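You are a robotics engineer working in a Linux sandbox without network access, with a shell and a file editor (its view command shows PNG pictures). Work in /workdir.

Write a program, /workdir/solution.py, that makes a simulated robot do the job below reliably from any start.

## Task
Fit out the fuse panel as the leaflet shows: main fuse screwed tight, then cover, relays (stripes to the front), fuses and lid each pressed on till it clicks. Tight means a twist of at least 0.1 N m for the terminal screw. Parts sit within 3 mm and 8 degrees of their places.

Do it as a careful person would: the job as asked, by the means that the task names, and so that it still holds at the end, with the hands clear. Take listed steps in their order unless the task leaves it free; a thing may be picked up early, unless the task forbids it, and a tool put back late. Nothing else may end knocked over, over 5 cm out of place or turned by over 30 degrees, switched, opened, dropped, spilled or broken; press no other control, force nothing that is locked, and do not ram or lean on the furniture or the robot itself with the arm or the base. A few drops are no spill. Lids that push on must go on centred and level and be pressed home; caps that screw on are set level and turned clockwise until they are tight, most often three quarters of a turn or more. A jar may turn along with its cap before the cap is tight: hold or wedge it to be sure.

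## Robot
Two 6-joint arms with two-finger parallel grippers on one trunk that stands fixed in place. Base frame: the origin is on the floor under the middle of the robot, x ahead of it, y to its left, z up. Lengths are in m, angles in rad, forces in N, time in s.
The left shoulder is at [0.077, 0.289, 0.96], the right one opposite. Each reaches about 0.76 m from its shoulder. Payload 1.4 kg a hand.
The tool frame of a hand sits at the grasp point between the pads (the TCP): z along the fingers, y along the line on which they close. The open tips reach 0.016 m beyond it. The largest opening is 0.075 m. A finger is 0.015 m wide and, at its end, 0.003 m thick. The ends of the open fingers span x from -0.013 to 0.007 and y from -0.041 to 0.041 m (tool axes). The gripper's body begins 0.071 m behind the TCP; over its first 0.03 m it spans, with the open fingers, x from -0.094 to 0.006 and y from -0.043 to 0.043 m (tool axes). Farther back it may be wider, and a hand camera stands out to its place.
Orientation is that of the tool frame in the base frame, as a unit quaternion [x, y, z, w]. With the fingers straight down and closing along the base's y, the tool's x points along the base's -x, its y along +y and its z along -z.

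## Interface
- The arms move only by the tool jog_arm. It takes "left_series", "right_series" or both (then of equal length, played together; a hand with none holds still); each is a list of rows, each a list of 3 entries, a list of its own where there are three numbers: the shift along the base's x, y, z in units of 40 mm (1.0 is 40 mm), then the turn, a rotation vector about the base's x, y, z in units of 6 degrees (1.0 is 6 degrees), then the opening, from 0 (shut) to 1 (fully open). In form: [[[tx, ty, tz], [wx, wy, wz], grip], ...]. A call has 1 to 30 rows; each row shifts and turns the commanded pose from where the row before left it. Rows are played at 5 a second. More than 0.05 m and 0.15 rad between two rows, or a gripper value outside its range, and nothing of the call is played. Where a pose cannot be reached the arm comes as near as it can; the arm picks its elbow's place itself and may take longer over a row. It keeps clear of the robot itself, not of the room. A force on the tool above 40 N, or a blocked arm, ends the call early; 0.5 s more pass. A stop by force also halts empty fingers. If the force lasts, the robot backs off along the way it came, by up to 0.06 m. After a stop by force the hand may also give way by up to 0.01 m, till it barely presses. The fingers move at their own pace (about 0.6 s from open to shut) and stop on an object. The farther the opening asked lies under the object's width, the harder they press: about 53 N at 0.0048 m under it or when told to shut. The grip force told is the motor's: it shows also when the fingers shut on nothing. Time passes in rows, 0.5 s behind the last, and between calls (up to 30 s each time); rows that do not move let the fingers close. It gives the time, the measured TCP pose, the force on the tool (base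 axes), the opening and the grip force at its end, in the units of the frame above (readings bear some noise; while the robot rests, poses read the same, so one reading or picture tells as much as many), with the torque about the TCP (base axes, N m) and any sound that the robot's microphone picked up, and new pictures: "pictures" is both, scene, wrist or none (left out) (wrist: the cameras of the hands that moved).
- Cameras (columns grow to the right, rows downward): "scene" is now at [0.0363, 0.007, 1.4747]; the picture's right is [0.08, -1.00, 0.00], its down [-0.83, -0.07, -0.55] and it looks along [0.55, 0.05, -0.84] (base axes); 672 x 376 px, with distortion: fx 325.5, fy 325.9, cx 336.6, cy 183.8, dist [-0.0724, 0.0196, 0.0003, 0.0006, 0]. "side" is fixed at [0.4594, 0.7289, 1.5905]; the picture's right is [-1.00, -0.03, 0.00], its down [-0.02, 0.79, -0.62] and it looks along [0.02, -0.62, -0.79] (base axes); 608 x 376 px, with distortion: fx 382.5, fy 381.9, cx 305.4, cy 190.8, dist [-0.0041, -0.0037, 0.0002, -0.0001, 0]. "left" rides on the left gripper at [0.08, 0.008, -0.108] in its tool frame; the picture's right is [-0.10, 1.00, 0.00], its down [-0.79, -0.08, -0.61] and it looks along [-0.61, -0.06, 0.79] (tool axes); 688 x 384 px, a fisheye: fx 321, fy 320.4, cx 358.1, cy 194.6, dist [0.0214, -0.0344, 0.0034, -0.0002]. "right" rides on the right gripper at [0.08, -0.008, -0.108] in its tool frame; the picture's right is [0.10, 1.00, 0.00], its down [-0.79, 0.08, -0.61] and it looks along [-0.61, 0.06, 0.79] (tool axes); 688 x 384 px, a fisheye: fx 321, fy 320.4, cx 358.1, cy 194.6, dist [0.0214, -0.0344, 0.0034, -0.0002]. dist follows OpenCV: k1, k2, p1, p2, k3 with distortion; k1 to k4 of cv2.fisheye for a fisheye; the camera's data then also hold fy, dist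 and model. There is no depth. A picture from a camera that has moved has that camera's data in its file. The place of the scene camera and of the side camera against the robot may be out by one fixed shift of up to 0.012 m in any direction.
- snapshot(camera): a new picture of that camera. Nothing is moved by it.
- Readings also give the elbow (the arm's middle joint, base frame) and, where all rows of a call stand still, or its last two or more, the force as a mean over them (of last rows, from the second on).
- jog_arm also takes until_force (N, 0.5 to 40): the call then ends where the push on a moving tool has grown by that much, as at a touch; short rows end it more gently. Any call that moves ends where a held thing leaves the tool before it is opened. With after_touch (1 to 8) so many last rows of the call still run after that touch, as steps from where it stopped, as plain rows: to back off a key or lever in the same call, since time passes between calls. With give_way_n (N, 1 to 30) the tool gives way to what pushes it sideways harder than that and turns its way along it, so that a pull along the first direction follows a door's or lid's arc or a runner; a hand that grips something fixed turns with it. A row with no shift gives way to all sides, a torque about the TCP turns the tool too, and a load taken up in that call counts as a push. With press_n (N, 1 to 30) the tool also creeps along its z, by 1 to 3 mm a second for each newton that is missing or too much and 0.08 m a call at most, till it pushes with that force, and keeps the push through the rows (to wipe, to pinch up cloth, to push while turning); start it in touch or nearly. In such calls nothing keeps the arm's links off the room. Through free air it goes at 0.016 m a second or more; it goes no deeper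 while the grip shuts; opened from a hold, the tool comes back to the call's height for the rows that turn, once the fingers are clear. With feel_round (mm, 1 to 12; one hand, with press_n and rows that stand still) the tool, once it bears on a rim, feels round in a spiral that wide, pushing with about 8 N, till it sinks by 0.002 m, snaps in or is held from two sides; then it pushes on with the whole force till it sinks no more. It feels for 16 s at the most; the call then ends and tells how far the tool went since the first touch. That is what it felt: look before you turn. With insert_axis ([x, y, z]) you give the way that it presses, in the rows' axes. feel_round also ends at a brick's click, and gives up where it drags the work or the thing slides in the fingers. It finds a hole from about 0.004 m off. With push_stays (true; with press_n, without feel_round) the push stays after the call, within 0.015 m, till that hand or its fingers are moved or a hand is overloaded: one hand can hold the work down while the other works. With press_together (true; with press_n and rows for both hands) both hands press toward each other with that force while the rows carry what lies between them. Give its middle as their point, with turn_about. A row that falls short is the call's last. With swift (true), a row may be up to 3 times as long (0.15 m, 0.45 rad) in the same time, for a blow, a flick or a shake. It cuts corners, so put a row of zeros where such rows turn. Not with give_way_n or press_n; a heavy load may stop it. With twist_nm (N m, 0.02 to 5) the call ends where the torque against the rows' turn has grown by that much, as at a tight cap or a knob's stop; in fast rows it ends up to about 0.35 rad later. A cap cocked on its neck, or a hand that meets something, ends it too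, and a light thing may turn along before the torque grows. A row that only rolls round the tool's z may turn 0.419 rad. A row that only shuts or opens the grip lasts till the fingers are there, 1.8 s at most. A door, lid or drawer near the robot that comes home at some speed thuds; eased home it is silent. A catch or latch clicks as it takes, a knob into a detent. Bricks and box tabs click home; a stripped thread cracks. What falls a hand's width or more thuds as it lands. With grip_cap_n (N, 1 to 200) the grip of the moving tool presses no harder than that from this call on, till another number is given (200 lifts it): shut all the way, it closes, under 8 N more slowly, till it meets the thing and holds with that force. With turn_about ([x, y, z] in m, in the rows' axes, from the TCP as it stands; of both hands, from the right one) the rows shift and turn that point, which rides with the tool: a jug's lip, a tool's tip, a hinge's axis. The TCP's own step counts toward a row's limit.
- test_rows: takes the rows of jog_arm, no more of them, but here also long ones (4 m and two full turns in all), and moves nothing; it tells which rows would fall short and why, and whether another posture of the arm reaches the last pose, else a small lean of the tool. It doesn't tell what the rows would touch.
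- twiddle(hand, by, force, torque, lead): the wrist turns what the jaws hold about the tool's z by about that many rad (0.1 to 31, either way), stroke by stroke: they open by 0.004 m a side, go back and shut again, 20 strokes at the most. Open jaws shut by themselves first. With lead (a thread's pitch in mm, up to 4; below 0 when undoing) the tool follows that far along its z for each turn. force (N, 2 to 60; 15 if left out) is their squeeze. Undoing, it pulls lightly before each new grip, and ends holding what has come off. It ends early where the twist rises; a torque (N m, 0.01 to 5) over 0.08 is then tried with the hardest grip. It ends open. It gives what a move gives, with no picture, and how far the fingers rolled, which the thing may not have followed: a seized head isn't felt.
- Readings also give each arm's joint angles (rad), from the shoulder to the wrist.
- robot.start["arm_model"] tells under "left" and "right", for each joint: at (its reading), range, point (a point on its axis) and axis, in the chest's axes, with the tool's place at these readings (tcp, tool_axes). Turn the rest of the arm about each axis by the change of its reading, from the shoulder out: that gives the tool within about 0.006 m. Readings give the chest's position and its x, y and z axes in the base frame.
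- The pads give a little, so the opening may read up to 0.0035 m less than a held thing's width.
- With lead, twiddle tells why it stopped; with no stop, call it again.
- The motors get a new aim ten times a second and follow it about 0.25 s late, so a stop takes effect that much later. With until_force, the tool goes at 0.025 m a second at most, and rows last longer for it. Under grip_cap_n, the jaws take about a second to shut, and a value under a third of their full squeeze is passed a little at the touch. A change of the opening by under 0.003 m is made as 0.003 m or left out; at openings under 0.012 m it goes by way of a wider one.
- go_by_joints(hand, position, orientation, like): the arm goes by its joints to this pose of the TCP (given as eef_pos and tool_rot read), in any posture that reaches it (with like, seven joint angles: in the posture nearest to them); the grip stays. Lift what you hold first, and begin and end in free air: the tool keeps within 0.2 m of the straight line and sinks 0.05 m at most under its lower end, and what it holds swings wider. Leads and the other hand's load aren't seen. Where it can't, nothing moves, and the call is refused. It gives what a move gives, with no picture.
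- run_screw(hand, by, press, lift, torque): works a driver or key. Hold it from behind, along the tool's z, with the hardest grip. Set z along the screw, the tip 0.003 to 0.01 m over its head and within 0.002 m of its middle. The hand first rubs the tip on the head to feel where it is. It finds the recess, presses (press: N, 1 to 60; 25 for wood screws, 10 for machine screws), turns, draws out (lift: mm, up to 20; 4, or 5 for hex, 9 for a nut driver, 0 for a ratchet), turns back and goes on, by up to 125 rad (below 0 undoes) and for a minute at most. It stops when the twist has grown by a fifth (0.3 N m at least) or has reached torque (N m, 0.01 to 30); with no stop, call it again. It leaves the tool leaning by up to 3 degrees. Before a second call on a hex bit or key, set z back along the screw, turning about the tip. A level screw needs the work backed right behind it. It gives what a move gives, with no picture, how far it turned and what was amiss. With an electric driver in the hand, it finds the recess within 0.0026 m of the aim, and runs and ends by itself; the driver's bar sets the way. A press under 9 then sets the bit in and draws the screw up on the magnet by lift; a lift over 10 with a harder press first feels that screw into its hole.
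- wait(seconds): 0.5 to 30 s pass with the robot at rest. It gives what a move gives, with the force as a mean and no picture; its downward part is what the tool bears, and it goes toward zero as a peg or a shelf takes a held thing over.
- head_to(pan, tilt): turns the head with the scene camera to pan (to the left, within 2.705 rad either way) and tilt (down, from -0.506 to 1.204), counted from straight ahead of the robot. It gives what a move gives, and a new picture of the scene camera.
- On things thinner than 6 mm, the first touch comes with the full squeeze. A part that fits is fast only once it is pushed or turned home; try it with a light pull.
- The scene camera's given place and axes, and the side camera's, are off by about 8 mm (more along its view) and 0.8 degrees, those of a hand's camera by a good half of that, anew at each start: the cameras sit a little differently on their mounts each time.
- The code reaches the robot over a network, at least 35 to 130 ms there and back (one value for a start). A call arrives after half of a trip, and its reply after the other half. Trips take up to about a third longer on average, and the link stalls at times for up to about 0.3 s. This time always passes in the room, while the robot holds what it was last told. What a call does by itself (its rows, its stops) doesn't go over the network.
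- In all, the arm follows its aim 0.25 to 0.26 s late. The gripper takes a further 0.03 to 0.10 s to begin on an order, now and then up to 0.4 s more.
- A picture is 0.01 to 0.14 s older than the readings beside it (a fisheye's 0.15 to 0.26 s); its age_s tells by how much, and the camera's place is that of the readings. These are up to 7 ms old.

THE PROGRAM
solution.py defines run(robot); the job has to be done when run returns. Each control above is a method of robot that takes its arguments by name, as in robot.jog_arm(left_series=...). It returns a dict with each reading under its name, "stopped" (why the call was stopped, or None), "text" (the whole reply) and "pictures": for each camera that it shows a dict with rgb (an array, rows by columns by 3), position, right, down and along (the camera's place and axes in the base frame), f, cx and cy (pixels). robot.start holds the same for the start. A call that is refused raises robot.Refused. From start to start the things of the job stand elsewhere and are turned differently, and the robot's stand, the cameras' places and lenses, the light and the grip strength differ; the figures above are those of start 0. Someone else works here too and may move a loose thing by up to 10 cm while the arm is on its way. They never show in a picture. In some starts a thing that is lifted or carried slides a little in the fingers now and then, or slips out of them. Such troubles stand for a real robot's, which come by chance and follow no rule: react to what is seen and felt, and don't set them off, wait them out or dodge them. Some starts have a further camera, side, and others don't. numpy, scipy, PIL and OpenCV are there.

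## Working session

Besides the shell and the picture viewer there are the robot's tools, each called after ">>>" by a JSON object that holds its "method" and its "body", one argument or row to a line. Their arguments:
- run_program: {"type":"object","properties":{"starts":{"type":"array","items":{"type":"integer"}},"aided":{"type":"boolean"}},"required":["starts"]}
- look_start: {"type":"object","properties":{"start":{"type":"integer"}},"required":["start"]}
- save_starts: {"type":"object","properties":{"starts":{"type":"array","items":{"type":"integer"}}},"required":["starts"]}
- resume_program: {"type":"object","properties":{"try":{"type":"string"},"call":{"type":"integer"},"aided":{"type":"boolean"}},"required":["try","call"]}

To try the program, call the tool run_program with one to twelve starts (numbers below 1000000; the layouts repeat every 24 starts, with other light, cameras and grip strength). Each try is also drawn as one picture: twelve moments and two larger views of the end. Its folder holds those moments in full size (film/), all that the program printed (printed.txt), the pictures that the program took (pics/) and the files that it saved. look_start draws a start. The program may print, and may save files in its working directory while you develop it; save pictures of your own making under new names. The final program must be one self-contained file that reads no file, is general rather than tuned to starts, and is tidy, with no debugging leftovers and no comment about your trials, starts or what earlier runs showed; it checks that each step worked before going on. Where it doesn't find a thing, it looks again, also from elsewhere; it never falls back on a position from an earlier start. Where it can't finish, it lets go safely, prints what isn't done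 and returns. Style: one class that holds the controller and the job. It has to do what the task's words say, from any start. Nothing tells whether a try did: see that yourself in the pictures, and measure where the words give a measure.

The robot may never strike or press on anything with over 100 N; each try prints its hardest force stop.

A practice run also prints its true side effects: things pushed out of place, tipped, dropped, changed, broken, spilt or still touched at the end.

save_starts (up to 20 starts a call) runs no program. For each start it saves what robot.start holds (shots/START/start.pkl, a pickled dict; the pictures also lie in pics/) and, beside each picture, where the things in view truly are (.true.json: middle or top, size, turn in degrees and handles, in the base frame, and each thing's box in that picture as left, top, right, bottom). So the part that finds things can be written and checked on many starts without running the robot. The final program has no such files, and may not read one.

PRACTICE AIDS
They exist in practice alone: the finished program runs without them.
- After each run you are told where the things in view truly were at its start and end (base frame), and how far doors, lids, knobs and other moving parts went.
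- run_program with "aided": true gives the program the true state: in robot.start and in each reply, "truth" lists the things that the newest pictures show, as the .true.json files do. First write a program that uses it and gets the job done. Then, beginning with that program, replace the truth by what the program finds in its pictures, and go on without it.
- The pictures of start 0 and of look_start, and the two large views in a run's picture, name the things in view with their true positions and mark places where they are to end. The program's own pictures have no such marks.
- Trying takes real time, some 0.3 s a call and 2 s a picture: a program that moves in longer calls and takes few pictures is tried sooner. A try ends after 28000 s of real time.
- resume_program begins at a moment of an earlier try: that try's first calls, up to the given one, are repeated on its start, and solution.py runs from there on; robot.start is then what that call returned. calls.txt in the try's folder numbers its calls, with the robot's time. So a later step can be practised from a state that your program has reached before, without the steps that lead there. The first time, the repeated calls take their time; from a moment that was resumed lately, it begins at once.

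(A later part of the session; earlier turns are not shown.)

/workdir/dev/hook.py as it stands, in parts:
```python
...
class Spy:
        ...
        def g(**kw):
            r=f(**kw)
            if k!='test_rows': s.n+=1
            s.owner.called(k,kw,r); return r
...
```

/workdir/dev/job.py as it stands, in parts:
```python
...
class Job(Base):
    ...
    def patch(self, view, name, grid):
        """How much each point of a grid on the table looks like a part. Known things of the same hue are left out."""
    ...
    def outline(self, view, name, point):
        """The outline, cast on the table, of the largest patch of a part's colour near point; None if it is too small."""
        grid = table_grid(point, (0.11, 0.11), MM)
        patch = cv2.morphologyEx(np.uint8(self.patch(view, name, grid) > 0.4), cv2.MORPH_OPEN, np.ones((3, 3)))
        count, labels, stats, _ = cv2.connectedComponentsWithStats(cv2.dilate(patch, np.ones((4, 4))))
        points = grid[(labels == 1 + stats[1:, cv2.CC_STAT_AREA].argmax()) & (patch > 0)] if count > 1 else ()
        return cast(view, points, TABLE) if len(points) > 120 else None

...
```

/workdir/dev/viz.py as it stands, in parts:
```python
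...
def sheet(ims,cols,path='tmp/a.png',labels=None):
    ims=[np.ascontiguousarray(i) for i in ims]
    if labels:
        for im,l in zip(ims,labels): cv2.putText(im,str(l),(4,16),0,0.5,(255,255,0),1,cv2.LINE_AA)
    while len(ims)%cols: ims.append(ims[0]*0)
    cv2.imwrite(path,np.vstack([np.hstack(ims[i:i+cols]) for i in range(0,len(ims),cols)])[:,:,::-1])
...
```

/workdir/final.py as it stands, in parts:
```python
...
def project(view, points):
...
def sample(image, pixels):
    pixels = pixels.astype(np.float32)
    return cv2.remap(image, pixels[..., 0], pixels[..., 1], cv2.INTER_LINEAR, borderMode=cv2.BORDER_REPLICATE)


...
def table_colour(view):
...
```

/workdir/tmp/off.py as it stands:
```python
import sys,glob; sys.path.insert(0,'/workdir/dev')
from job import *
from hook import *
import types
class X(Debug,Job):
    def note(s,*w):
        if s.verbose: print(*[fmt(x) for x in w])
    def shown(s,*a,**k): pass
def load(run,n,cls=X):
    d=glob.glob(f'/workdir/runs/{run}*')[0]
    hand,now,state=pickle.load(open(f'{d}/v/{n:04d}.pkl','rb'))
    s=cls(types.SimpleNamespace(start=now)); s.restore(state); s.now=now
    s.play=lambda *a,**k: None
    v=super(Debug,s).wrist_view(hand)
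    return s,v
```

View /workdir/tmp/a.png

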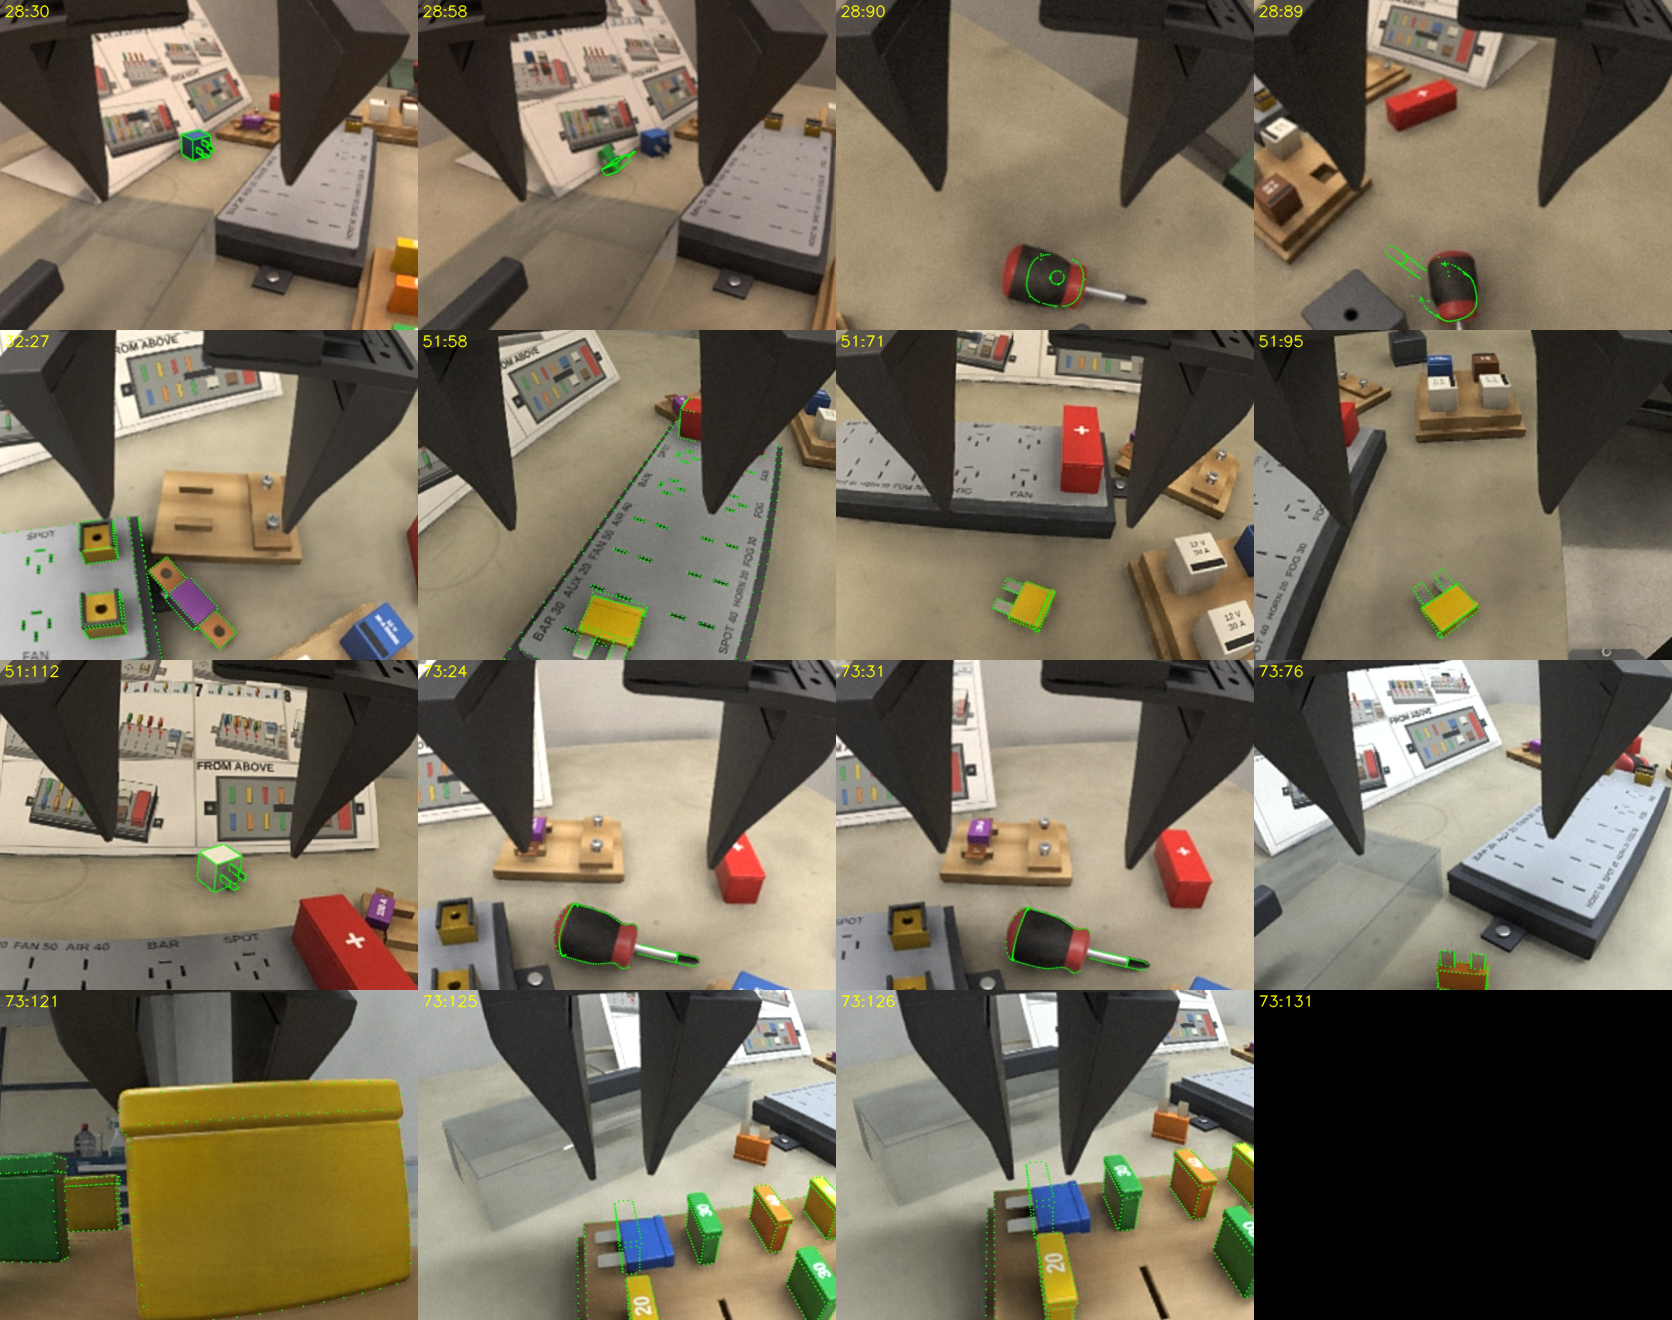

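```bash
cd /workdir/tmp && cat > fd.py <<'EOF'
from off import *
ims=[]
for run,ns,p in (('066_start28',(88,89,90),(489,-356)),('066_start73',(22,23,24),(650,-168)),('064',(123,124,124),(455,-375))):
    for n in ns:
        s,v=load(run,n); P=np.r_[np.array(p)*MM,TABLE]; g=table_grid(P,(0.09,0.09),MM/1.5)
        rgb=sample(v.rgb,project(v,g)); pa=s.patch(v,'driver',g)
        o=s.outline(v,'driver',P)
        im=np.ascontiguousarray(np.clip(rgb*1.3,0,255).astype(np.uint8))
        if o is not None: cv2.polylines(im,[np.int32((o[:,0]*MM-g[0,0,:2])/(MM/1.5))],True,(255,0,255),1)
        ims+=[im,np.uint8(np.dstack([pa]*3)*255)]
        print(table_colour(v))
sheet(ims,6,'a.png')
EOF
python fd.py
```

```text
[123.89 110.56  88.48]
[142.00 127.62 102.95]
[140.13 124.71 100.01]
[176.54 166.00 142.69]
[162.92 152.97 132.13]
[186.86 175.00 150.46]
[164.70 144.00 114.34]
[161.55 142.06 113.65]
[161.55 142.06 113.65]
```

View /workdir/tmp/a.png

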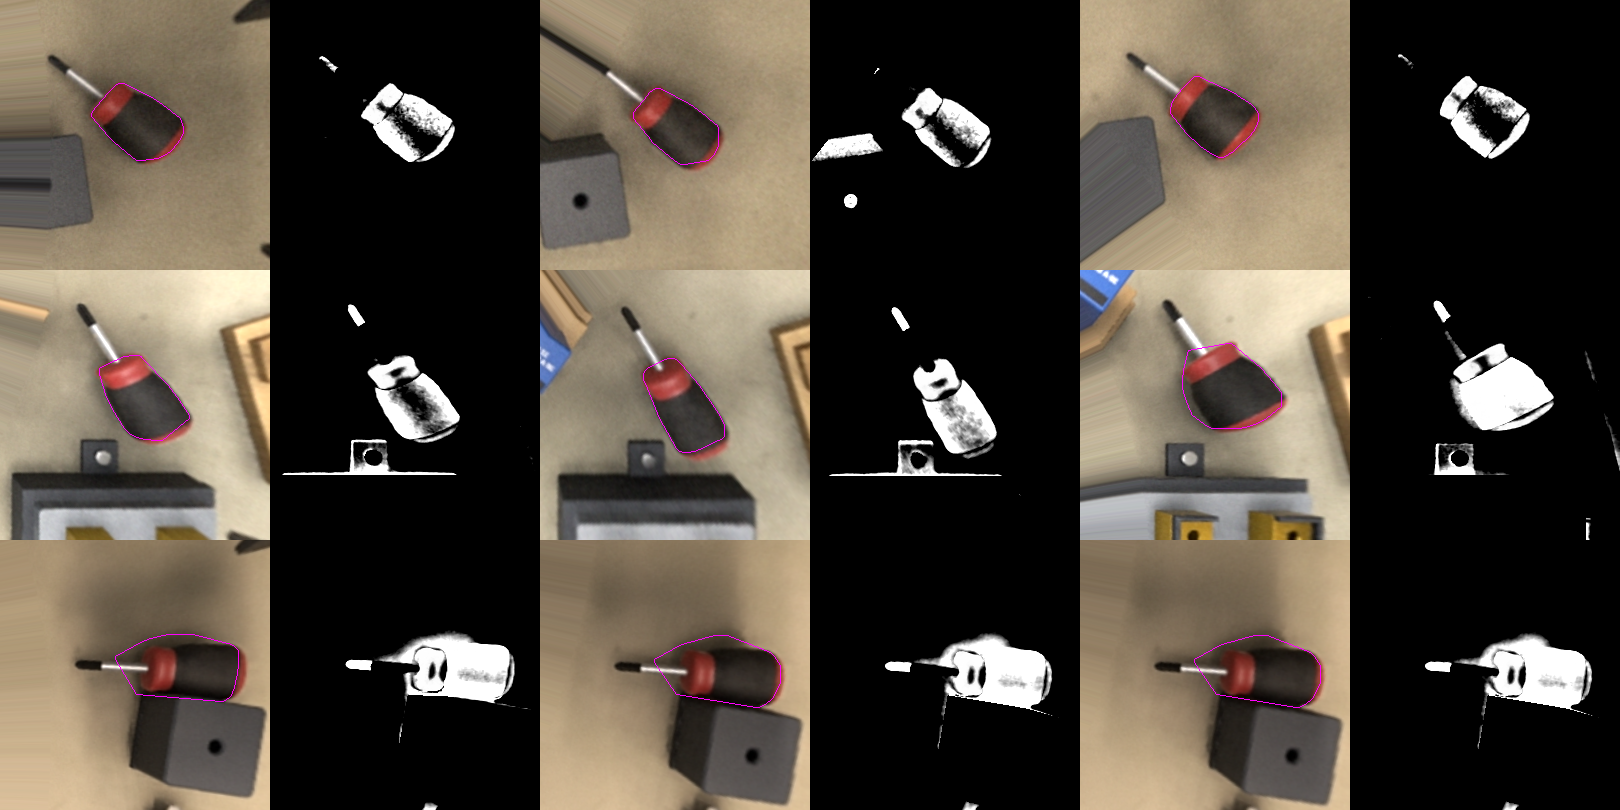

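```bash
cd /workdir && ls && wc -l dev/*.py && cat dev/main_dev.py && cat build.py
```

```text
brief.sh
build.py
dev
final.py
last.sh
pics
runs
shots
solution.py
start0
tight.sh
tmp
    52 dev/arm.py
   583 dev/core.py
   311 dev/ctl.py
    42 dev/est.py
    24 dev/exp_bed.py
    53 dev/exp_drop.py
    50 dev/exp_fall.py
    19 dev/exp_look.py
    65 dev/hook.py
     5 dev/io_.py
  1046 dev/job.py
    70 dev/kin.py
    26 dev/main_dev.py
    57 dev/measure.py
   116 dev/models.py
    14 dev/probe_replay.py
    33 dev/viz.py
  2566 total
import sys; sys.path.insert(0,'/workdir/dev')
from job import *
from hook import *
RESUME=None; ORDER=None
MAXREC=5
class Abort(BaseException): pass
class X(Debug,Job):
    def recover(s,afresh):
        s.count=getattr(s,'count',0)+1
        if s.count>MAXREC: raise Abort('too many troubles')
        super().recover(afresh)
    def steps(s):
        all=list(enumerate(super().steps()))
        return [((k,label),f) for k,(label,f) in ([all[k] for k in ORDER] if ORDER else all[s.first:])]
    def attempt(s,label,f):
        s.step=label[0]; s.note('=====',*label,s.now['t'],'cpu',time.process_time())
        if s.step: s.checkpoint(f's{s.step}')
        ok=super().attempt(label[1],f)
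        if not ok: s.note('FAILED',label); s.tell(''); raise Abort('failed')
        return ok
def run(robot):
    s=X(robot); s.begin(robot); s.first=0
    if RESUME: s.resume(*RESUME); s.first=s.step; s.count=0
    try: s.run()
    except (Exception,Abort): s.note(traceback.format_exc())
    s.checkpoint('end')
"""Merges dev/{core,models,ctl,job}.py into one file without the development hooks."""
import ast, re, sys
DEBUG={'note','shown','force','height'}
def strip(path):
    src=open(path).read(); tree=ast.parse(src); lines=src.split('\n'); drop=set()
    for node in ast.walk(tree):
        if isinstance(node,ast.FunctionDef) and node.name in('note','shown'):
            drop|=set(range(node.lineno,node.end_lineno+2))
        elif isinstance(node,ast.ClassDef) and node.name=='Trouble':
            drop|=set(range(node.lineno,node.end_lineno+3))
        elif isinstance(node,ast.ImportFrom) and node.names[0].name=='*':
            drop.add(node.lineno)
        elif isinstance(node,ast.Expr) and isinstance(node.value,ast.Call) and isinstance(node.value.func,ast.Attribute) \
                and isinstance(node.value.func.value,ast.Name) and node.value.func.value.id=='self' and node.value.func.attr in DEBUG:
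            drop|=set(range(node.lineno,node.end_lineno+1))
    return '\n'.join(l for i,l in enumerate(lines,1) if i not in drop).strip('\n')
core,models,ctl,job=(strip(f'dev/{n}.py') for n in('core','models','ctl','job'))
ctl_head,ctl_body=ctl.split('class Base:\n'); job_head,job_body=job.split('class Job(Base):\n')
HEAD='''"""Fits out a fuse panel: main fuse and its two screws, cover, four relays, eight fuses and the lid.

The scene camera finds the things roughly. The hands' cameras then fit edge models to them, which also
teaches how far each arm truly lies from its readings. Every step is checked, and tried again if need be.
"""
'''
text=HEAD+core+'\n\n\n'+models+'\n\n\n'+ctl_head.strip('\n')+'\n'+job_head.strip('\n')+'\n\n\n'+'class FusePanelJob:\n    """Holds the robot, what is known of its arms and of the things, and the steps of the job."""\n\n'+ctl_body+'\n\n'+job_body+'\n\n\ndef run(robot):\n    FusePanelJob(robot).run()\n'
text=text.replace('Trouble','RuntimeError')
ast.parse(text)
open(sys.argv[1] if len(sys.argv)>1 else 'final.py','w').write(text)
print(len(text.split('\n')),'lines')
```

```bash
cd /workdir && sed -n 1,520p dev/job.py
```

```text
from ctl import *

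CORNER = np.array([6, 0, 17.3]) * MM


def sizes(sides, play=0.7, stray=1.2, **millimetres):
    return SimpleNamespace(sides=sides, play=play * MM, stray=stray * MM, **{key: value * MM for key, value in millimetres.items()})


# For each kind of part: from how many sides it can be taken, its width there, its top and foot, how deep the fingers
# take it, the heights over its seat at which it first hovers and at which it sticks if amiss, its play in the seat,
# and how far it may stray along the fingers unseen.
KINDS = {
    "main": sizes(2, width=18.6, top=10.5, foot=-3.8, depth=9, hover=25, entry=2.7),
    "screw": sizes(24, width=11.0, top=4.5, foot=-11.5, depth=7.4, hover=25, entry=6, play=1.1, stray=3.2),
    "driver": sizes(4, width=33.8, top=95, foot=0, depth=35, hover=50, entry=33.5),
    "cover": sizes(2, width=28.8, top=29.3, foot=0, depth=15, hover=38, entry=17),
    "relay": sizes(4, width=27.5, top=26, foot=-11, depth=14, hover=32, entry=11),
    "fuse": sizes(2, width=8.7, top=21.8, foot=-12.5, depth=13, hover=32, entry=12.5),
    "lid": sizes(2, width=69.4, top=63.9, foot=0, depth=13, hover=48, entry=8.4),
}

# The places on the panel, as the leaflet shows them.
POSTS = [flat(x * MM, -113 * MM, 15.3 * MM) for x in (25.4, -25.4)]
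RELAY_PLACES = [("blue", 24, -24), ("white", 24, -70), ("white", -24, -24), ("brown", -24, -70)]
FUSE_PLACES = [("green", 24, 112), ("yellow", 24, 81), ("red", 24, 50), ("orange", 24, 19),
               ("blue", -24, 112), ("orange", -24, 81), ("yellow", -24, 50), ("green", -24, 19)]
SLIDES = [(0, 5, 0), (0, -5, 0), (5, 0, 0), (-5, 0, 0), (0, 0, 10), (0, 0, -10), (0, 0, 20), (0, 0, -20)]
TILTS = (*range(0, 51, 5), 53, 55, *range(57, 64))
THREAD, HEAD, STROKE, TIGHT = 5.7 * MM, 4.5 * MM, 98 * DEG, 0.27


def kind_word(name):
    return name.split()[0]


def kind(name):
    return KINDS[kind_word(name)]


def bound_for(holder, plan, final=False):
    """A plan, told on what its seat lies and whether the part is to stay there."""
    return plan and SimpleNamespace(**vars(plan), holder=holder, final=final)


def both_ways(x, y, z):
    return [flat(x * MM, y * MM, z * MM, yaw) for yaw in (0, np.pi)]


def colour_of(part):
    return part.spots[0][0]


def colours_in(view, pose, corners):
    return sample(view.rgb, project(view, carry(pose, lattice(corners, 5)))[None])[0]


def fallen_kind(name):
    return FALLEN.get(kind_word(name))


def tilts_in(tools, up):
    """How far tools lean toward their heading, and how far their closing lines slope, where up is the upward direction."""
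    x, y, z = (up @ tools[:, :3, :3]).T
    return np.arctan2(-x, -z), np.abs(np.arcsin(np.clip(y, -1, 1)))


def pinch(floor, ahead, heading, tilt):
    """The tool pose at which the fingers' lowest corner is at the height floor and so far ahead of the z axis."""
    tool = leaning((0, 0, 0), 0, tilt)
    return flat(yaw=heading) @ frame(np.array([ahead, 0, floor]) - carry(tool, CORNER)) @ tool


def grasp_of(name, heading, tilt, depth):
    size = kind(name)
    if name == "driver":
        return leaning((0, 0, 73 * MM), heading, tilt)
    ahead = depth / 2 * np.tan(tilt) - 6 * MM / np.cos(tilt)
    if size is KINDS["screw"]:
        ahead = -3.5 * MM / np.tan(2 * max(tilt, 20 * DEG))
    return pinch(size.top - depth, ahead, heading, tilt)


def viewpoint(hand, point, height, heading, tilt, slant):
    """The tool pose, so high over the table, from which the camera sees point at slant to the fingers."""
    tool = leaning((0, 0, TABLE + height), 0, tilt)
    eye = carry(tool, CAMERA_MOUNT[hand][:3, 3])
    return flat(*point[:2], 0, heading) @ flat(-eye[0] - (eye[2] - point[2]) * np.tan(tilt + slant)) @ tool


def tilt_of(tool):
    return np.arccos(np.clip(-tool[2, 2], -1, 1))


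def heading_of(tool):
    return np.arctan2(-tool[0, 1], tool[1, 1])


def cramp(margin):
    return 3 * max(0.45 - margin, 0) + 6 * max(0.2 - margin, 0)


def eased(start, end, count):
    share = np.arange(1, count + 1) / count
    return start + (end - start) * (share / 2 + (1 - np.cos(np.pi * share)) / 4)


class Job(Base):
    # ------------------------------------------------------------ finding the parts
    def fit_part(self, view, name, doubt, reaches=NARROW, start=None, prior=None):
        prior = self.pose(name) if prior is None else prior
        blockers = [planes for other, thing in self.things.items() if other not in (name, "leaflet") and not thing.lost
                    for planes in solids_of(thing.model, self.pose(other), 0.3 * MM)]
        fit = fit_edges(view, self.things[name].model, prior, doubt, blockers, start, reaches)
        self.note("fit", name, fit.match, fit.count, gap(np.eye(4), inverse(prior) @ fit.pose) / ([MM] * 3 + [DEG] * 3))
        self.shown(view, self.things[name].model, fit.pose, blockers)
        return fit

    def loose_on(self, root):
        return [name for name, thing in self.things.items() if thing.on == root and not thing.found]

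    def use(self, hand):
        """Takes the other hand out of the way, and gets to know this one."""
        self.park("left" if hand == "right" else "right")
        if hand not in self.learnt:
            self.learn_arm(hand)

    def look_round(self, point, height=0.125, swing=20):
        """Pictures of a point from a few sides, by the nearer hand's camera."""
        hand = min(SIDE, key=lambda hand: np.linalg.norm(point - arm_base(hand)))
        self.use(hand)
        away, self.grip[hand] = point - arm_base(hand), 1.0
        for side, rise in ((0, 0), (1, 0.03), (-1, -0.005)):
            poses = (viewpoint(hand, point, height + rise, np.arctan2(away[1], away[0]) + side * swing * DEG, tilt * DEG, slant * DEG)
                     for slant in range(19, 45, 3) for tilt in (10, 15, 20, 25, 30))
            for pose in itertools.islice((pose for pose in poses if self.reachable(hand, pose) > 0.15), 1):
                self.travel(hand, pose, look=True)
                yield self.wrist_view(hand)

    def overlook(self, root):
        """Finds a thing that stands on the table, and what it carries."""
        points = box_points(self.things[root].model)
        for view in self.look_round(carry(self.pose(root), (points.min(0) + points.max(0)) / 2)):
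            if self.locate(view, root, self.loose_on(root), span=0.05):
                for name in self.loose_on(root):
                    self.fit_loose(view, name)
                if root.endswith("rack"):
                    self.read_rack(view, root)
                for name, thing in self.things.items():
                    if name[:-2] == "relay " and self.root(name) == root:
                        self.read_stripe(view, thing)
                self.things[root].found = True
                return
        raise Trouble(f"the {root} is not where it was seen")

    def read_rack(self, view, rack):
        """Tells the parts in a rack apart by their colours."""
        parts = [thing for thing in self.things.values() if thing.on == rack]
        models = [thing.model for thing in parts]
        tops = [colours_in(view, self.pose(thing.name), box(18, 5, (kind(thing.name).top / MM,) * 2)) for thing in parts]
        fits = np.array([[likeness(view, colour_of(part), top).mean() for part in models] for top in tops]).reshape(len(parts), len(parts))
        self.note("colours", np.diag(fits))
        for row, column in zip(*linear_sum_assignment(fits + 0.2 * np.eye(len(parts)), maximize=True)):
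            parts[row].model = models[column]

    def read_stripe(self, view, relay):
        """Finds on which side a relay has its stripe."""
        light = [colours_in(view, self.pose(relay.name) @ flat(yaw=side * np.pi / 2), box((-10.5, -8.7), 12, (26, 26))).mean() for side in range(4)]
        self.note("stripe", relay.name, np.array(light))
        relay.at = relay.at @ flat(yaw=np.argmin(np.multiply(light, (0.7, 1, 1, 1))) * np.pi / 2)

    def fit_lying(self, view, name, starts, doubt):
        """The best fit of a part that lies loose, from the starts and from hops off the best one so far."""
        def fit_from(start):
            return self.fit_part(view, name, spread(*doubt, start[:3, :3]), prior=start)

        best = max(map(fit_from, starts), key=merit)
        for hop in HOPS:
            if best.match < 0.65:
                best = max(best, fit_from(best.pose @ hop), key=merit)
        return best

    def fit_loose(self, view, name):
        """Finds how the driver stands in its hole, or how a part lies on another thing."""
        thing, pose = self.things[name], self.pose(name)
        if name == "driver":
            over = lever(carry(pose, (0, 0, 0.02)), pose[:3, 3])
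            doubt = over @ spread(np.array([1.5, 1.5, 1]), np.array([1.5, 1.5, 30])) @ over.T
            fit = max((self.fit_part(view, name, doubt, prior=pose @ flat(yaw=yaw * DEG)) for yaw in range(-60, 91, 30)), key=lambda fit: fit.match)
        else:
            seen = search(view, thing.model, pose, 0.025, yaw_of(pose) + np.arange(-16, 17, 8) * DEG, MM)[0]
            doubt = ([3, 3, 2], [2, 5, 6]) if thing.askew else ([3, 3, 0.7], [0.5, 2, 6])
            fit = self.fit_lying(view, name, [pose, seen], np.array(doubt))
        if fit.match > 0.35:
            self.attach(name, thing.on, fit.pose)
            thing.askew |= thing.on == "tray" and np.hypot(*thing.at[:2, 3]) > 6 * MM

    def patch(self, view, name, grid):
        """How much each point of a grid on the table looks like a part. Known things of the same hue are left out."""
        colour = colour_of(self.things[name].model)
        colours = ("red", "black") if name == "driver" else ("pale" if colour == "white" else colour,)
        hues, solids = [COLOURS[colour][0] for colour in colours], list(view.blockers)
        for other, thing in self.things.items():
            spots = [point for colour, point, _ in thing.model.spots if COLOURS[colour][0] in hues or other == "leaflet"]
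            if spots and other != name and not thing.lost:
                boxes = [part for part in self.bulk(other) if distances(carry(self.pose(other), spots), [part]).min() < MM]
                solids += [solid(pose, corners + [[-2 * MM], [2 * MM]]) for pose, corners in boxes]
        pixels = project(view, grid)
        shown = in_picture(view, pixels) & ~hidden(view.pose[:3, 3], grid.reshape(-1, 3), solids).reshape(grid.shape[:2])
        return np.float32(shown * np.max([likeness(view, colour, sample(view.rgb, pixels)) for colour in colours], axis=0))

    def sightings(self, name):
        """The places where the scene camera shows more of a part's colour than it did at first."""
        grid = table_grid((self.pose("panel")[0, 3] + 0.03, 0), (0.28, 0.66), 2 * MM)
        before, after = (self.patch(view, name, grid) for view in (self.scenes[0], self.scenes[-1]))
        new = cv2.GaussianBlur(np.maximum(after - cv2.dilate(before, np.ones((5, 5))), 0), (0, 0), 3)
        for _ in range(3):
            point = grid[np.unravel_index(new.argmax(), new.shape)]
            self.note("sighting", name, point * 1e3, new.max())
            if new.max() > 0.2:
                yield point
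            new[np.linalg.norm(grid - point, axis=2) < 0.06] = 0

    def outline(self, view, name, point):
        """The outline, cast on the table, of the largest patch of a part's colour near point; None if it is too small."""
        grid = table_grid(point, (0.11, 0.11), MM)
        patch = cv2.morphologyEx(np.uint8(self.patch(view, name, grid) > 0.4), cv2.MORPH_OPEN, np.ones((3, 3)))
        count, labels, stats, _ = cv2.connectedComponentsWithStats(cv2.dilate(patch, np.ones((4, 4))))
        points = grid[(labels == 1 + stats[1:, cv2.CC_STAT_AREA].argmax()) & (patch > 0)] if count > 1 else ()
        return cast(view, points, TABLE) if len(points) > 120 else None

    def likely_poses(self, view, name, outline):
        """A few level poses and a few leaning ones at which a part would rest on something and cast about that outline."""
        body, eye, foot = fallen_kind(name).body, view.pose[:3, 3], np.r_[middle_of(outline), TABLE]
        middles = foot + np.arange(4, 85, 4)[:, None] * MM * (eye - foot) / (eye[2] - TABLE)
        boxes = sorted(self.obstacles([name]), key=lambda part: distances(middles + (0, 0, 0.01), [part]).sum())[:12]
        level = [turn((0, 0, yaw * DEG)) @ side[:3, :3] for yaw in range(0, 90, 6) for side in CUBE_TURNS]
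        for rotations, over in ((level, 13 * MM), (Rotation.random(700, 0).as_matrix(), 4 * MM)):
            poses = {}
            for rotation in rotations:
                points = (lattice(body, 3) - body.mean(0)) @ rotation.T
                gaps = distances((middles[:, None] + points).reshape(-1, 3), boxes).reshape(len(middles), -1).min(1)
                for middle in middles[(gaps > -3 * MM) & (gaps < over)][::2]:
                    shadow = cast(view, middle + points, TABLE)
                    shift = foot[:2] - middle_of(shadow)
                    score = overlap(shadow + np.float32(shift / MM), outline)
                    poses[round(score, 3)] = frame(middle + np.r_[shift, 0], rotation) @ frame(-body.mean(0))
            self.note("likely", np.array(sorted(poses, reverse=True)[:8]))
            yield from (poses[score] for score in sorted(poses, reverse=True)[:3] if score > 0.45)

    def settled(self, view, name, pose):
        """A fitted pose, laid level if it nearly is, and moved along the line of sight until it just touches something."""
        middle = frame(fallen_kind(name).body.mean(0))
        rest = rest_for(pose[2, :3])
        if rest[2, :3] @ pose[2, :3] > np.cos(7 * DEG):
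            pose = flat(*(pose @ middle)[:3, 3], yaw_of(pose @ inverse(rest))) @ rest @ inverse(middle)
        ray = (pose @ middle)[:3, 3] - view.pose[:3, 3]
        over = distances(carry(pose, box_points(self.things[name].model)), self.obstacles([name])).min()
        return frame(-ray / ray[2] * over * (abs(over) < 6 * MM)) @ pose

    def find_fallen(self, views, name, point):
        """Finds how a part lies near point, in whatever way: first by its outline, then by its edges in all the views."""
        thing, shape, blockers = self.things[name], fallen_kind(name), self.blockers([name])
        part = joined((np.eye(4), thing.model), (np.eye(4), shape.extra))

        def fit_all(pose, views):
            fits, doubt = [], spread(4, 8)
            for view in views:
                fits.append(fit_edges(view, part, pose, doubt, blockers, reaches=WIDE[1:]))
                pose, doubt = fits[-1].pose, np.linalg.inv(np.linalg.inv(doubt) + fits[-1].information) + spread(2, 1)
            sunk = carry(pose, box_points(part))[:, 2].min() < TABLE - 7 * MM
            return SimpleNamespace(pose=pose, view=view, count=sum(fit.count for fit in fits), match=np.mean([fit.match for fit in fits]) * (not sunk))

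        fits = []
        for k, view in enumerate(views):
            outline = self.outline(view, name, point)
< truncated lines 277-295 >
...bstacles([name]), box_points(thing.model)
        starts = [search(view, thing.model, levelled(thing.at, table + level), 0.12, np.arange(-90, 90, 6) * DEG, 2 * MM)[0]
                  for level in np.arange(0, 0.065, 0.006)]
        starts = [start for start in starts if abs(distances(carry(start, points), boxes).min()) < 5 * MM]
        fit = starts and self.fit_lying(view, name, starts, np.array([[4, 4, 2], [3, 3, 8]]))
        if not fit or fit.match < 0.5:
            return False
        thing.at, thing.found, thing.askew = levelled(fit.pose, table), False, fit.pose[2, 3] > table + 6 * MM
        if thing.askew:
            under = min(self.things.keys() - {name}, key=lambda other: distances(carry(fit.pose, points), self.bulk(other)).min())
            self.attach(name, self.root(under), fit.pose)
        return True

    def find_at_home(self, view, name):
        """Looks whether a part has fallen back into its hole. Of a screw, only the next grasp tells."""
        thing = self.things[name]
        holder, seat = thing.home if thing.home[0] else thing.origin
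        if not (holder and in_picture(view, project(view, carry(self.pose(holder), seat[:3, 3]))) and self.locate(view, holder, span=0.05)):
            return False
        if len(thing.model.marks) and self.fit_part(view, name, spread(1.5, 2), prior=self.pose(holder) @ seat).match < 0.55:
            return False
        thing.on, thing.at, thing.fallen, thing.found = holder, seat, False, name[-1].isdigit()
        return True

    def find_again(self, name):
        """Looks for a thing that has left the fingers: where it did so, where its colour shows, and where it came from."""
        thing, shape = self.things[name], fallen_kind(name)
        holder, seat = thing.origin
        for point in itertools.chain([carry(self.pose(name), shape.body.mean(0) if shape else np.zeros(3))],
                                     self.sightings(name) if shape else (), [(self.pose(holder) @ seat)[:3, 3]] if holder else ()):
            views = []
            for view in self.look_round(np.r_[point[:2], TABLE + 0.02], 0.16 if name == "lid" else 0.125, 35):
                for other in ("stand", "tray", "fuse rack", "relay rack", "panel"):
                    if distances(np.array([[*point[:2], TABLE + 0.04]]), self.bulk(other))[0] < 0.039:
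                        self.locate(view, other, self.loose_on(other), 0.04, learn=False)
                if self.find_upright(view, name) if name == "lid" else not shape and self.find_at_home(view, name):
                    thing.lost = False
                    return
                views.append(view)
            if shape and views and (self.find_fallen(views, name, point) or self.find_at_home(views[-1], name)):
                thing.lost = False
                return
        thing.lost = True
        raise Trouble(f"the {name} is lost")

    def sight_fallen(self, view, name):
        thing = self.things[name]
        if len(visible_marks(view, thing.model, thing.at, self.blockers([name]))) > 40:
            fit = self.fit_lying(view, name, [thing.at], np.array([3, 2]))
            if fit.match < 0.4 or fit.count < 15:
                raise Trouble(f"the {name} does not lie where it was seen")
            thing.at = self.settled(view, name, fit.pose)

    def sight(self, hand, name, learn=True, span=0.02):
        """Makes sure of where a thing is, from close by. A picture that surprises is taken again: the arm may have shaken."""
        if self.things[name].fallen:
            return self.sight_fallen(self.wrist_view(hand), name)
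        root = self.root(name)
        loose = self.loose_on(root)
        for within in (4.5 * MM, np.inf, np.inf):
            if within > 1:
                self.play(hand, [], 2, look=True)
            view = self.wrist_view(hand)
            if len(visible_marks(view, self.assembly(root, loose), self.pose(root), self.blockers([root]))) < 55:
                self.note("out of sight", root)
                return view
            if self.locate(view, root, loose, span, learn, within):
                if name in loose and name != "driver":
                    self.fit_loose(view, name)
                return view
        self.things[root].found = False
        raise Trouble(f"the {root} does not show where it should")

    def check_grip(self, hand):
        thing = self.held(hand)
        if thing and self.opening(hand) < kind(thing.name).width - 5 * MM:
            self.attach(thing.name, None)
            thing.lost = True
            self.set_opening(hand, min(kind(thing.name).width + 7 * MM, FULL_OPENING))
            raise Trouble(f"the {thing.name} has left the fingers")

    def check_hold(self, hand):
        """Finds from the hand's picture how the held thing now sits in the fingers."""
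        self.check_grip(hand)
        thing, tool = self.held(hand), self.tool(hand)
        if not len(thing.model.marks):
            return
        view, pose, axes = self.wrist_view(hand), self.pose(thing.name), turn((0, 0, heading_of(tool)))
        pads = frame(carry(tool, (0, 0, 0.008)), axes)
        over = lever(pads[:3, 3], pose[:3, 3])

        def fit_within(shift, angle, reaches, ahead=0, up=0, pivot=0):
            start = pads @ frame((ahead * MM, 0, up * MM), turn((0, pivot * DEG, 0))) @ inverse(pads) @ pose
            return self.fit_part(view, thing.name, over @ spread(np.array(shift), np.array(angle), axes) @ over.T, reaches, start)

        def fit_freely(shift, angle, enough, starts):
            fits = [fit_within(shift, angle, WIDE + (2, 2))]
            if fits[0].match < enough:
                fits += [fit_within(shift, angle, WIDE + (2, 2), *start) for start in starts]
            return max(fits, key=lambda fit: merit(fit) * (1.1 if fit is fits[0] else 1))

        if thing.name == "driver":
            fit = fit_freely((8, 1, 8), (1, 10, 1), 0.7, SLIDES + [(ahead, up, 0) for ahead in (-4, 4) for up in (12, -12, -19, -26)])
        else:
            # The camera looks along the pads: of a small thing it can tell only how far up or down it has slid.
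            large = thing.name == "lid"
            fit = fit_within((0.3, 0.4, 0.8), (1.5, 2.5, 1.5) if large else (0.2, 0.2, 0.2), NARROW)
            slid = (fit_freely((2.5, 0.8, 3), (3, 6, 3), 0.55 * (fit.match < 0.55), SLIDES) if large else
                    fit_freely((0.4, 0.5, 3), (0.2, 0.2, 0.2), 0.55 * (fit.match < 0.55), SLIDES[:2]))
            if merit(slid) > 1.55 * merit(fit) and np.linalg.norm(gap(fit.pose, slid.pose)[:3]) > 1.5 * MM:
                self.note("SLID", gap(fit.pose, slid.pose)[:3] / MM, gap(fit.pose, slid.pose)[3:] / DEG)
                fit, thing.slid = slid, True
        if fit.match > (0.5 if thing.name == "driver" else 0.4):
            self.attach(thing.name, hand, fit.pose)

    # ------------------------------------------------------------ choosing a grasp
    def grasps(self, name, pose, tilts=TILTS, skews=(0,), backs=(0,)):
        """The grasps of a thing at pose that an arm can reach, the best first. Taken askew, the main fuse is held
        from corner to corner, while the cover turns as the fingers shut. A grasp may also lie nearer to the thing's end."""
        size, options = kind(name), []
        for hand, side, tilt, skew, back in itertools.product(SIDE, range(size.sides), np.array(tilts) * DEG, np.array(skews) * DEG, backs):
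            spot = flat(yaw=side * 2 * np.pi / size.sides) @ flat(-back)
            depth = 9 * MM if skew else size.depth
            grasp, hold = (spot @ grasp_of(name, share * skew, tilt, depth) for share in (1, 0.25))
            across = (size.width + (depth * np.tan(tilt) + 12 * MM * np.cos(tilt)) * abs(np.sin(skew))) / np.cos(skew)
            least = size.width
            if skew and name == "main fuse":
                grasp = hold = spot @ pinch(size.top - depth, MM, skew, tilt)
                across = least = size.width * np.cos(skew) + 27.8 * MM * abs(np.sin(skew))
            if joint_margin(hand, pose @ grasp) > -0.3 and across < 70 * MM:
                margin = min(self.reachable(hand, raised(pose @ grasp, lift)) for lift in (0, 0.04))
                if margin > 0.04:
                    options.append(SimpleNamespace(
                        hand=hand, grasp=grasp, hold=hold, tilt=tilt, skew=skew, margin=margin, widths=(least - 5 * MM, across + 2.5 * MM),
                        opening=min(across + 11 * MM, FULL_OPENING), cost=cramp(margin) + abs(tilt - 15 * DEG) + 2.5 * abs(skew) + 10 * back))
        return sorted(options, key=lambda option: option.cost)

    def any_grasps(self, name, pose, seat):
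        """The grasps from all round with which an arm can take a fallen part at pose and tip it as it is at seat."""
        grasps, widths, pasts = fallen_kind(name).grasps
        (tilts, slopes), (tipped, askew) = (tilts_in(grasps, end[2, :3]) for end in (pose, seat))
        usable = (np.abs(np.array([tilts, tipped]) - 11 * DEG).max(0) < 52 * DEG) & (slopes < 30 * DEG) & (askew < 4 * DEG)
        boxes, options = self.obstacles([name]), []
        for hand, k in itertools.product(SIDE, np.flatnonzero(usable)):
            tool = pose @ grasps[k]
            if joint_margin(hand, tool) > -0.3:
                margin = min(self.reachable(hand, backed(tool, lift)) for lift in (0, 0.05))
                option = SimpleNamespace(hand=hand, grasp=grasps[k], hold=grasps[k], tilt=tilts[k], skew=0, margin=margin,
                                         widths=widths[k] + np.array([-5, 3.5]) * MM, opening=widths[k] + 11 * MM,
                                         cost=cramp(margin) + abs(tilts[k] - 15 * DEG) / 2 + slopes[k] - 60 * pasts[k] + 1)
                if margin > 0.04 and self.roomy(option, tool, boxes):
                    options.append(option)
        return sorted(options, key=lambda option: option.cost)

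    def roomy(self, option, tool, boxes):
        return self.clearance(option.hand, [tool], option.opening, boxes) > 0.3 * MM

    def plan(self, name, pose, seats, grasps=None):
        """The best grasp with which a hand can take the thing from pose to one of the seats, or None."""
        best, boxes = None, self.obstacles([name])
        for option in self.grasps(name, pose) if grasps is None else grasps:
            if best and option.cost > best.cost:
                break
            if self.roomy(option, pose @ option.grasp, boxes):
                eye, top = carry(pose @ option.grasp, CAMERA_MOUNT[option.hand][:3, 3]), carry(pose, (0, 0, kind(name).top))
                blind = distances(np.linspace(eye, top, 16)[:12] + (0, 0, 0.02), boxes).min() < 8 * MM
                for seat in seats:
                    if joint_margin(option.hand, seat @ option.hold) > -0.3:
                        margin = min(self.reachable(option.hand, raised(seat @ option.hold, lift)) for lift in (0, 0.04))
                        cost = option.cost + cramp(margin) + 0.6 * blind
                        if margin > 0.04 and (best is None or cost < best.cost) and self.roomy(option, seat @ option.hold, boxes):
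                            best = SimpleNamespace(**{**vars(option), "cost": cost}, seat=seat)
        return best

    def stopovers(self, name):
        """On what the thing could be set down to be taken anew, and a list of poses for each place there."""
        holder = self.things[name].origin[0]
        if name == "main fuse":
            return "panel", [[self.pose("panel") @ flat(0, y * MM, -kind(name).foot, yaw * DEG) for yaw in range(0, 360, 15)]
                             for y in (-47, 0, 35)]
        if holder in (None, "relay rack"):
            return None, self.free_spots(name)
        holes = [thing.origin[1] for thing in self.things.values() if kind_word(thing.name) == kind_word(name) and thing.origin[0] == holder]
        taken = [thing.at[:3, 3] for thing in self.things.values() if thing.on == holder]
        return holder, [[self.pose(holder) @ hole @ flat(yaw=yaw * DEG) for yaw in range(0, 360, 180 if holder == "fuse rack" else 15)]
                        for hole in holes if all(np.linalg.norm(hole[:3, 3] - point) > 0.01 for point in taken)]

    def free_spots(self, name, rest=np.eye(4)):
        """Places on the table, the handiest first, where a thing could lie as rest turns it: a list of poses for each."""
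        panel, points = self.pose("panel"), carry(rest, box_points(self.things[name].model))
        rest = frame(-np.r_[(points.min(0) + points.max(0))[:2] / 2, points[:, 2].min()]) @ rest
        spots = table_grid(panel[:3, 3], (0.16, 0.5), 0.02).reshape(-1, 3)
        columns = [(pose, corners + [[0, 0, -1], [0, 0, 1]]) for pose, corners in self.obstacles([name, "leaflet"])]
        room = distances(spots + (0, 0, 0.2), columns) - np.hypot(*np.ptp(points, axis=0)[:2]) / 2
        base = min((arm_base(hand) for hand in SIDE), key=lambda base: np.linalg.norm(base - self.pose(name)[:3, 3]))
        away = (spots - base)[:, :2]
        cost = np.linalg.norm(spots - self.pose(name)[:3, 3], axis=1) + 2 * np.abs(np.hypot(*away.T) - 0.5) - 3 * np.minimum(room, 0.04)
        return [[flat(*spots[k], np.arctan2(*away[k, ::-1]) + yaw * DEG) @ rest for yaw in range(0, 360, 30)]
                for k in np.argsort(cost) if room[k] > 0.012][:60:3]

    def plan_via(self, name, grasps, holder, places, onward):
        """A plan that sets the thing down at one of the places, such that onward finds a plan from there; or None."""
        plans = []
        for poses in places if grasps else ():
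            for stopover in poses:
                first = self.plan(name, self.pose(name), [stopover], grasps)
                second = first and onward(stopover)
                if second:
                    plans.append((first.cost + second.cost, first))
            if len(plans) > 8:
                break
        return bound_for(holder, min(plans, key=lambda plan: plan[0])[1]) if plans else None

    def plan_stopover(self, name, seats):
        """A plan that sets the thing down, nearer or turned, so that it can go on from there to a seat."""
        pose, boxes = self.pose(name), self.obstacles([name])
        rough = {"cover": (range(-50, 51, 10), (0, 11 * MM, 22 * MM)), "main fuse": ((0, 45, -45, 56, -56, 67, -67), (0,))}
        grasps = self.grasps(name, pose, TILTS[4:], *rough[name]) if name in rough else self.grasps(name, pose)
        grasps = list(itertools.islice((option for option in grasps if self.roomy(option, pose @ option.grasp, boxes)), 8))
        return self.plan_via(name, grasps, *self.stopovers(name), lambda stopover: self.plan(name, stopover, seats))

    def plan_righting(self, name, seats):
        """The next move toward standing a fallen part up: to a place where it stands, or else onto its side, or else to a handier place."""
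        (holder, uprights), here = self.stopovers(name), self.pose(name)
        sides = [self.free_spots(name, rest)[:10] for rest in fallen_kind(name).sides]
```

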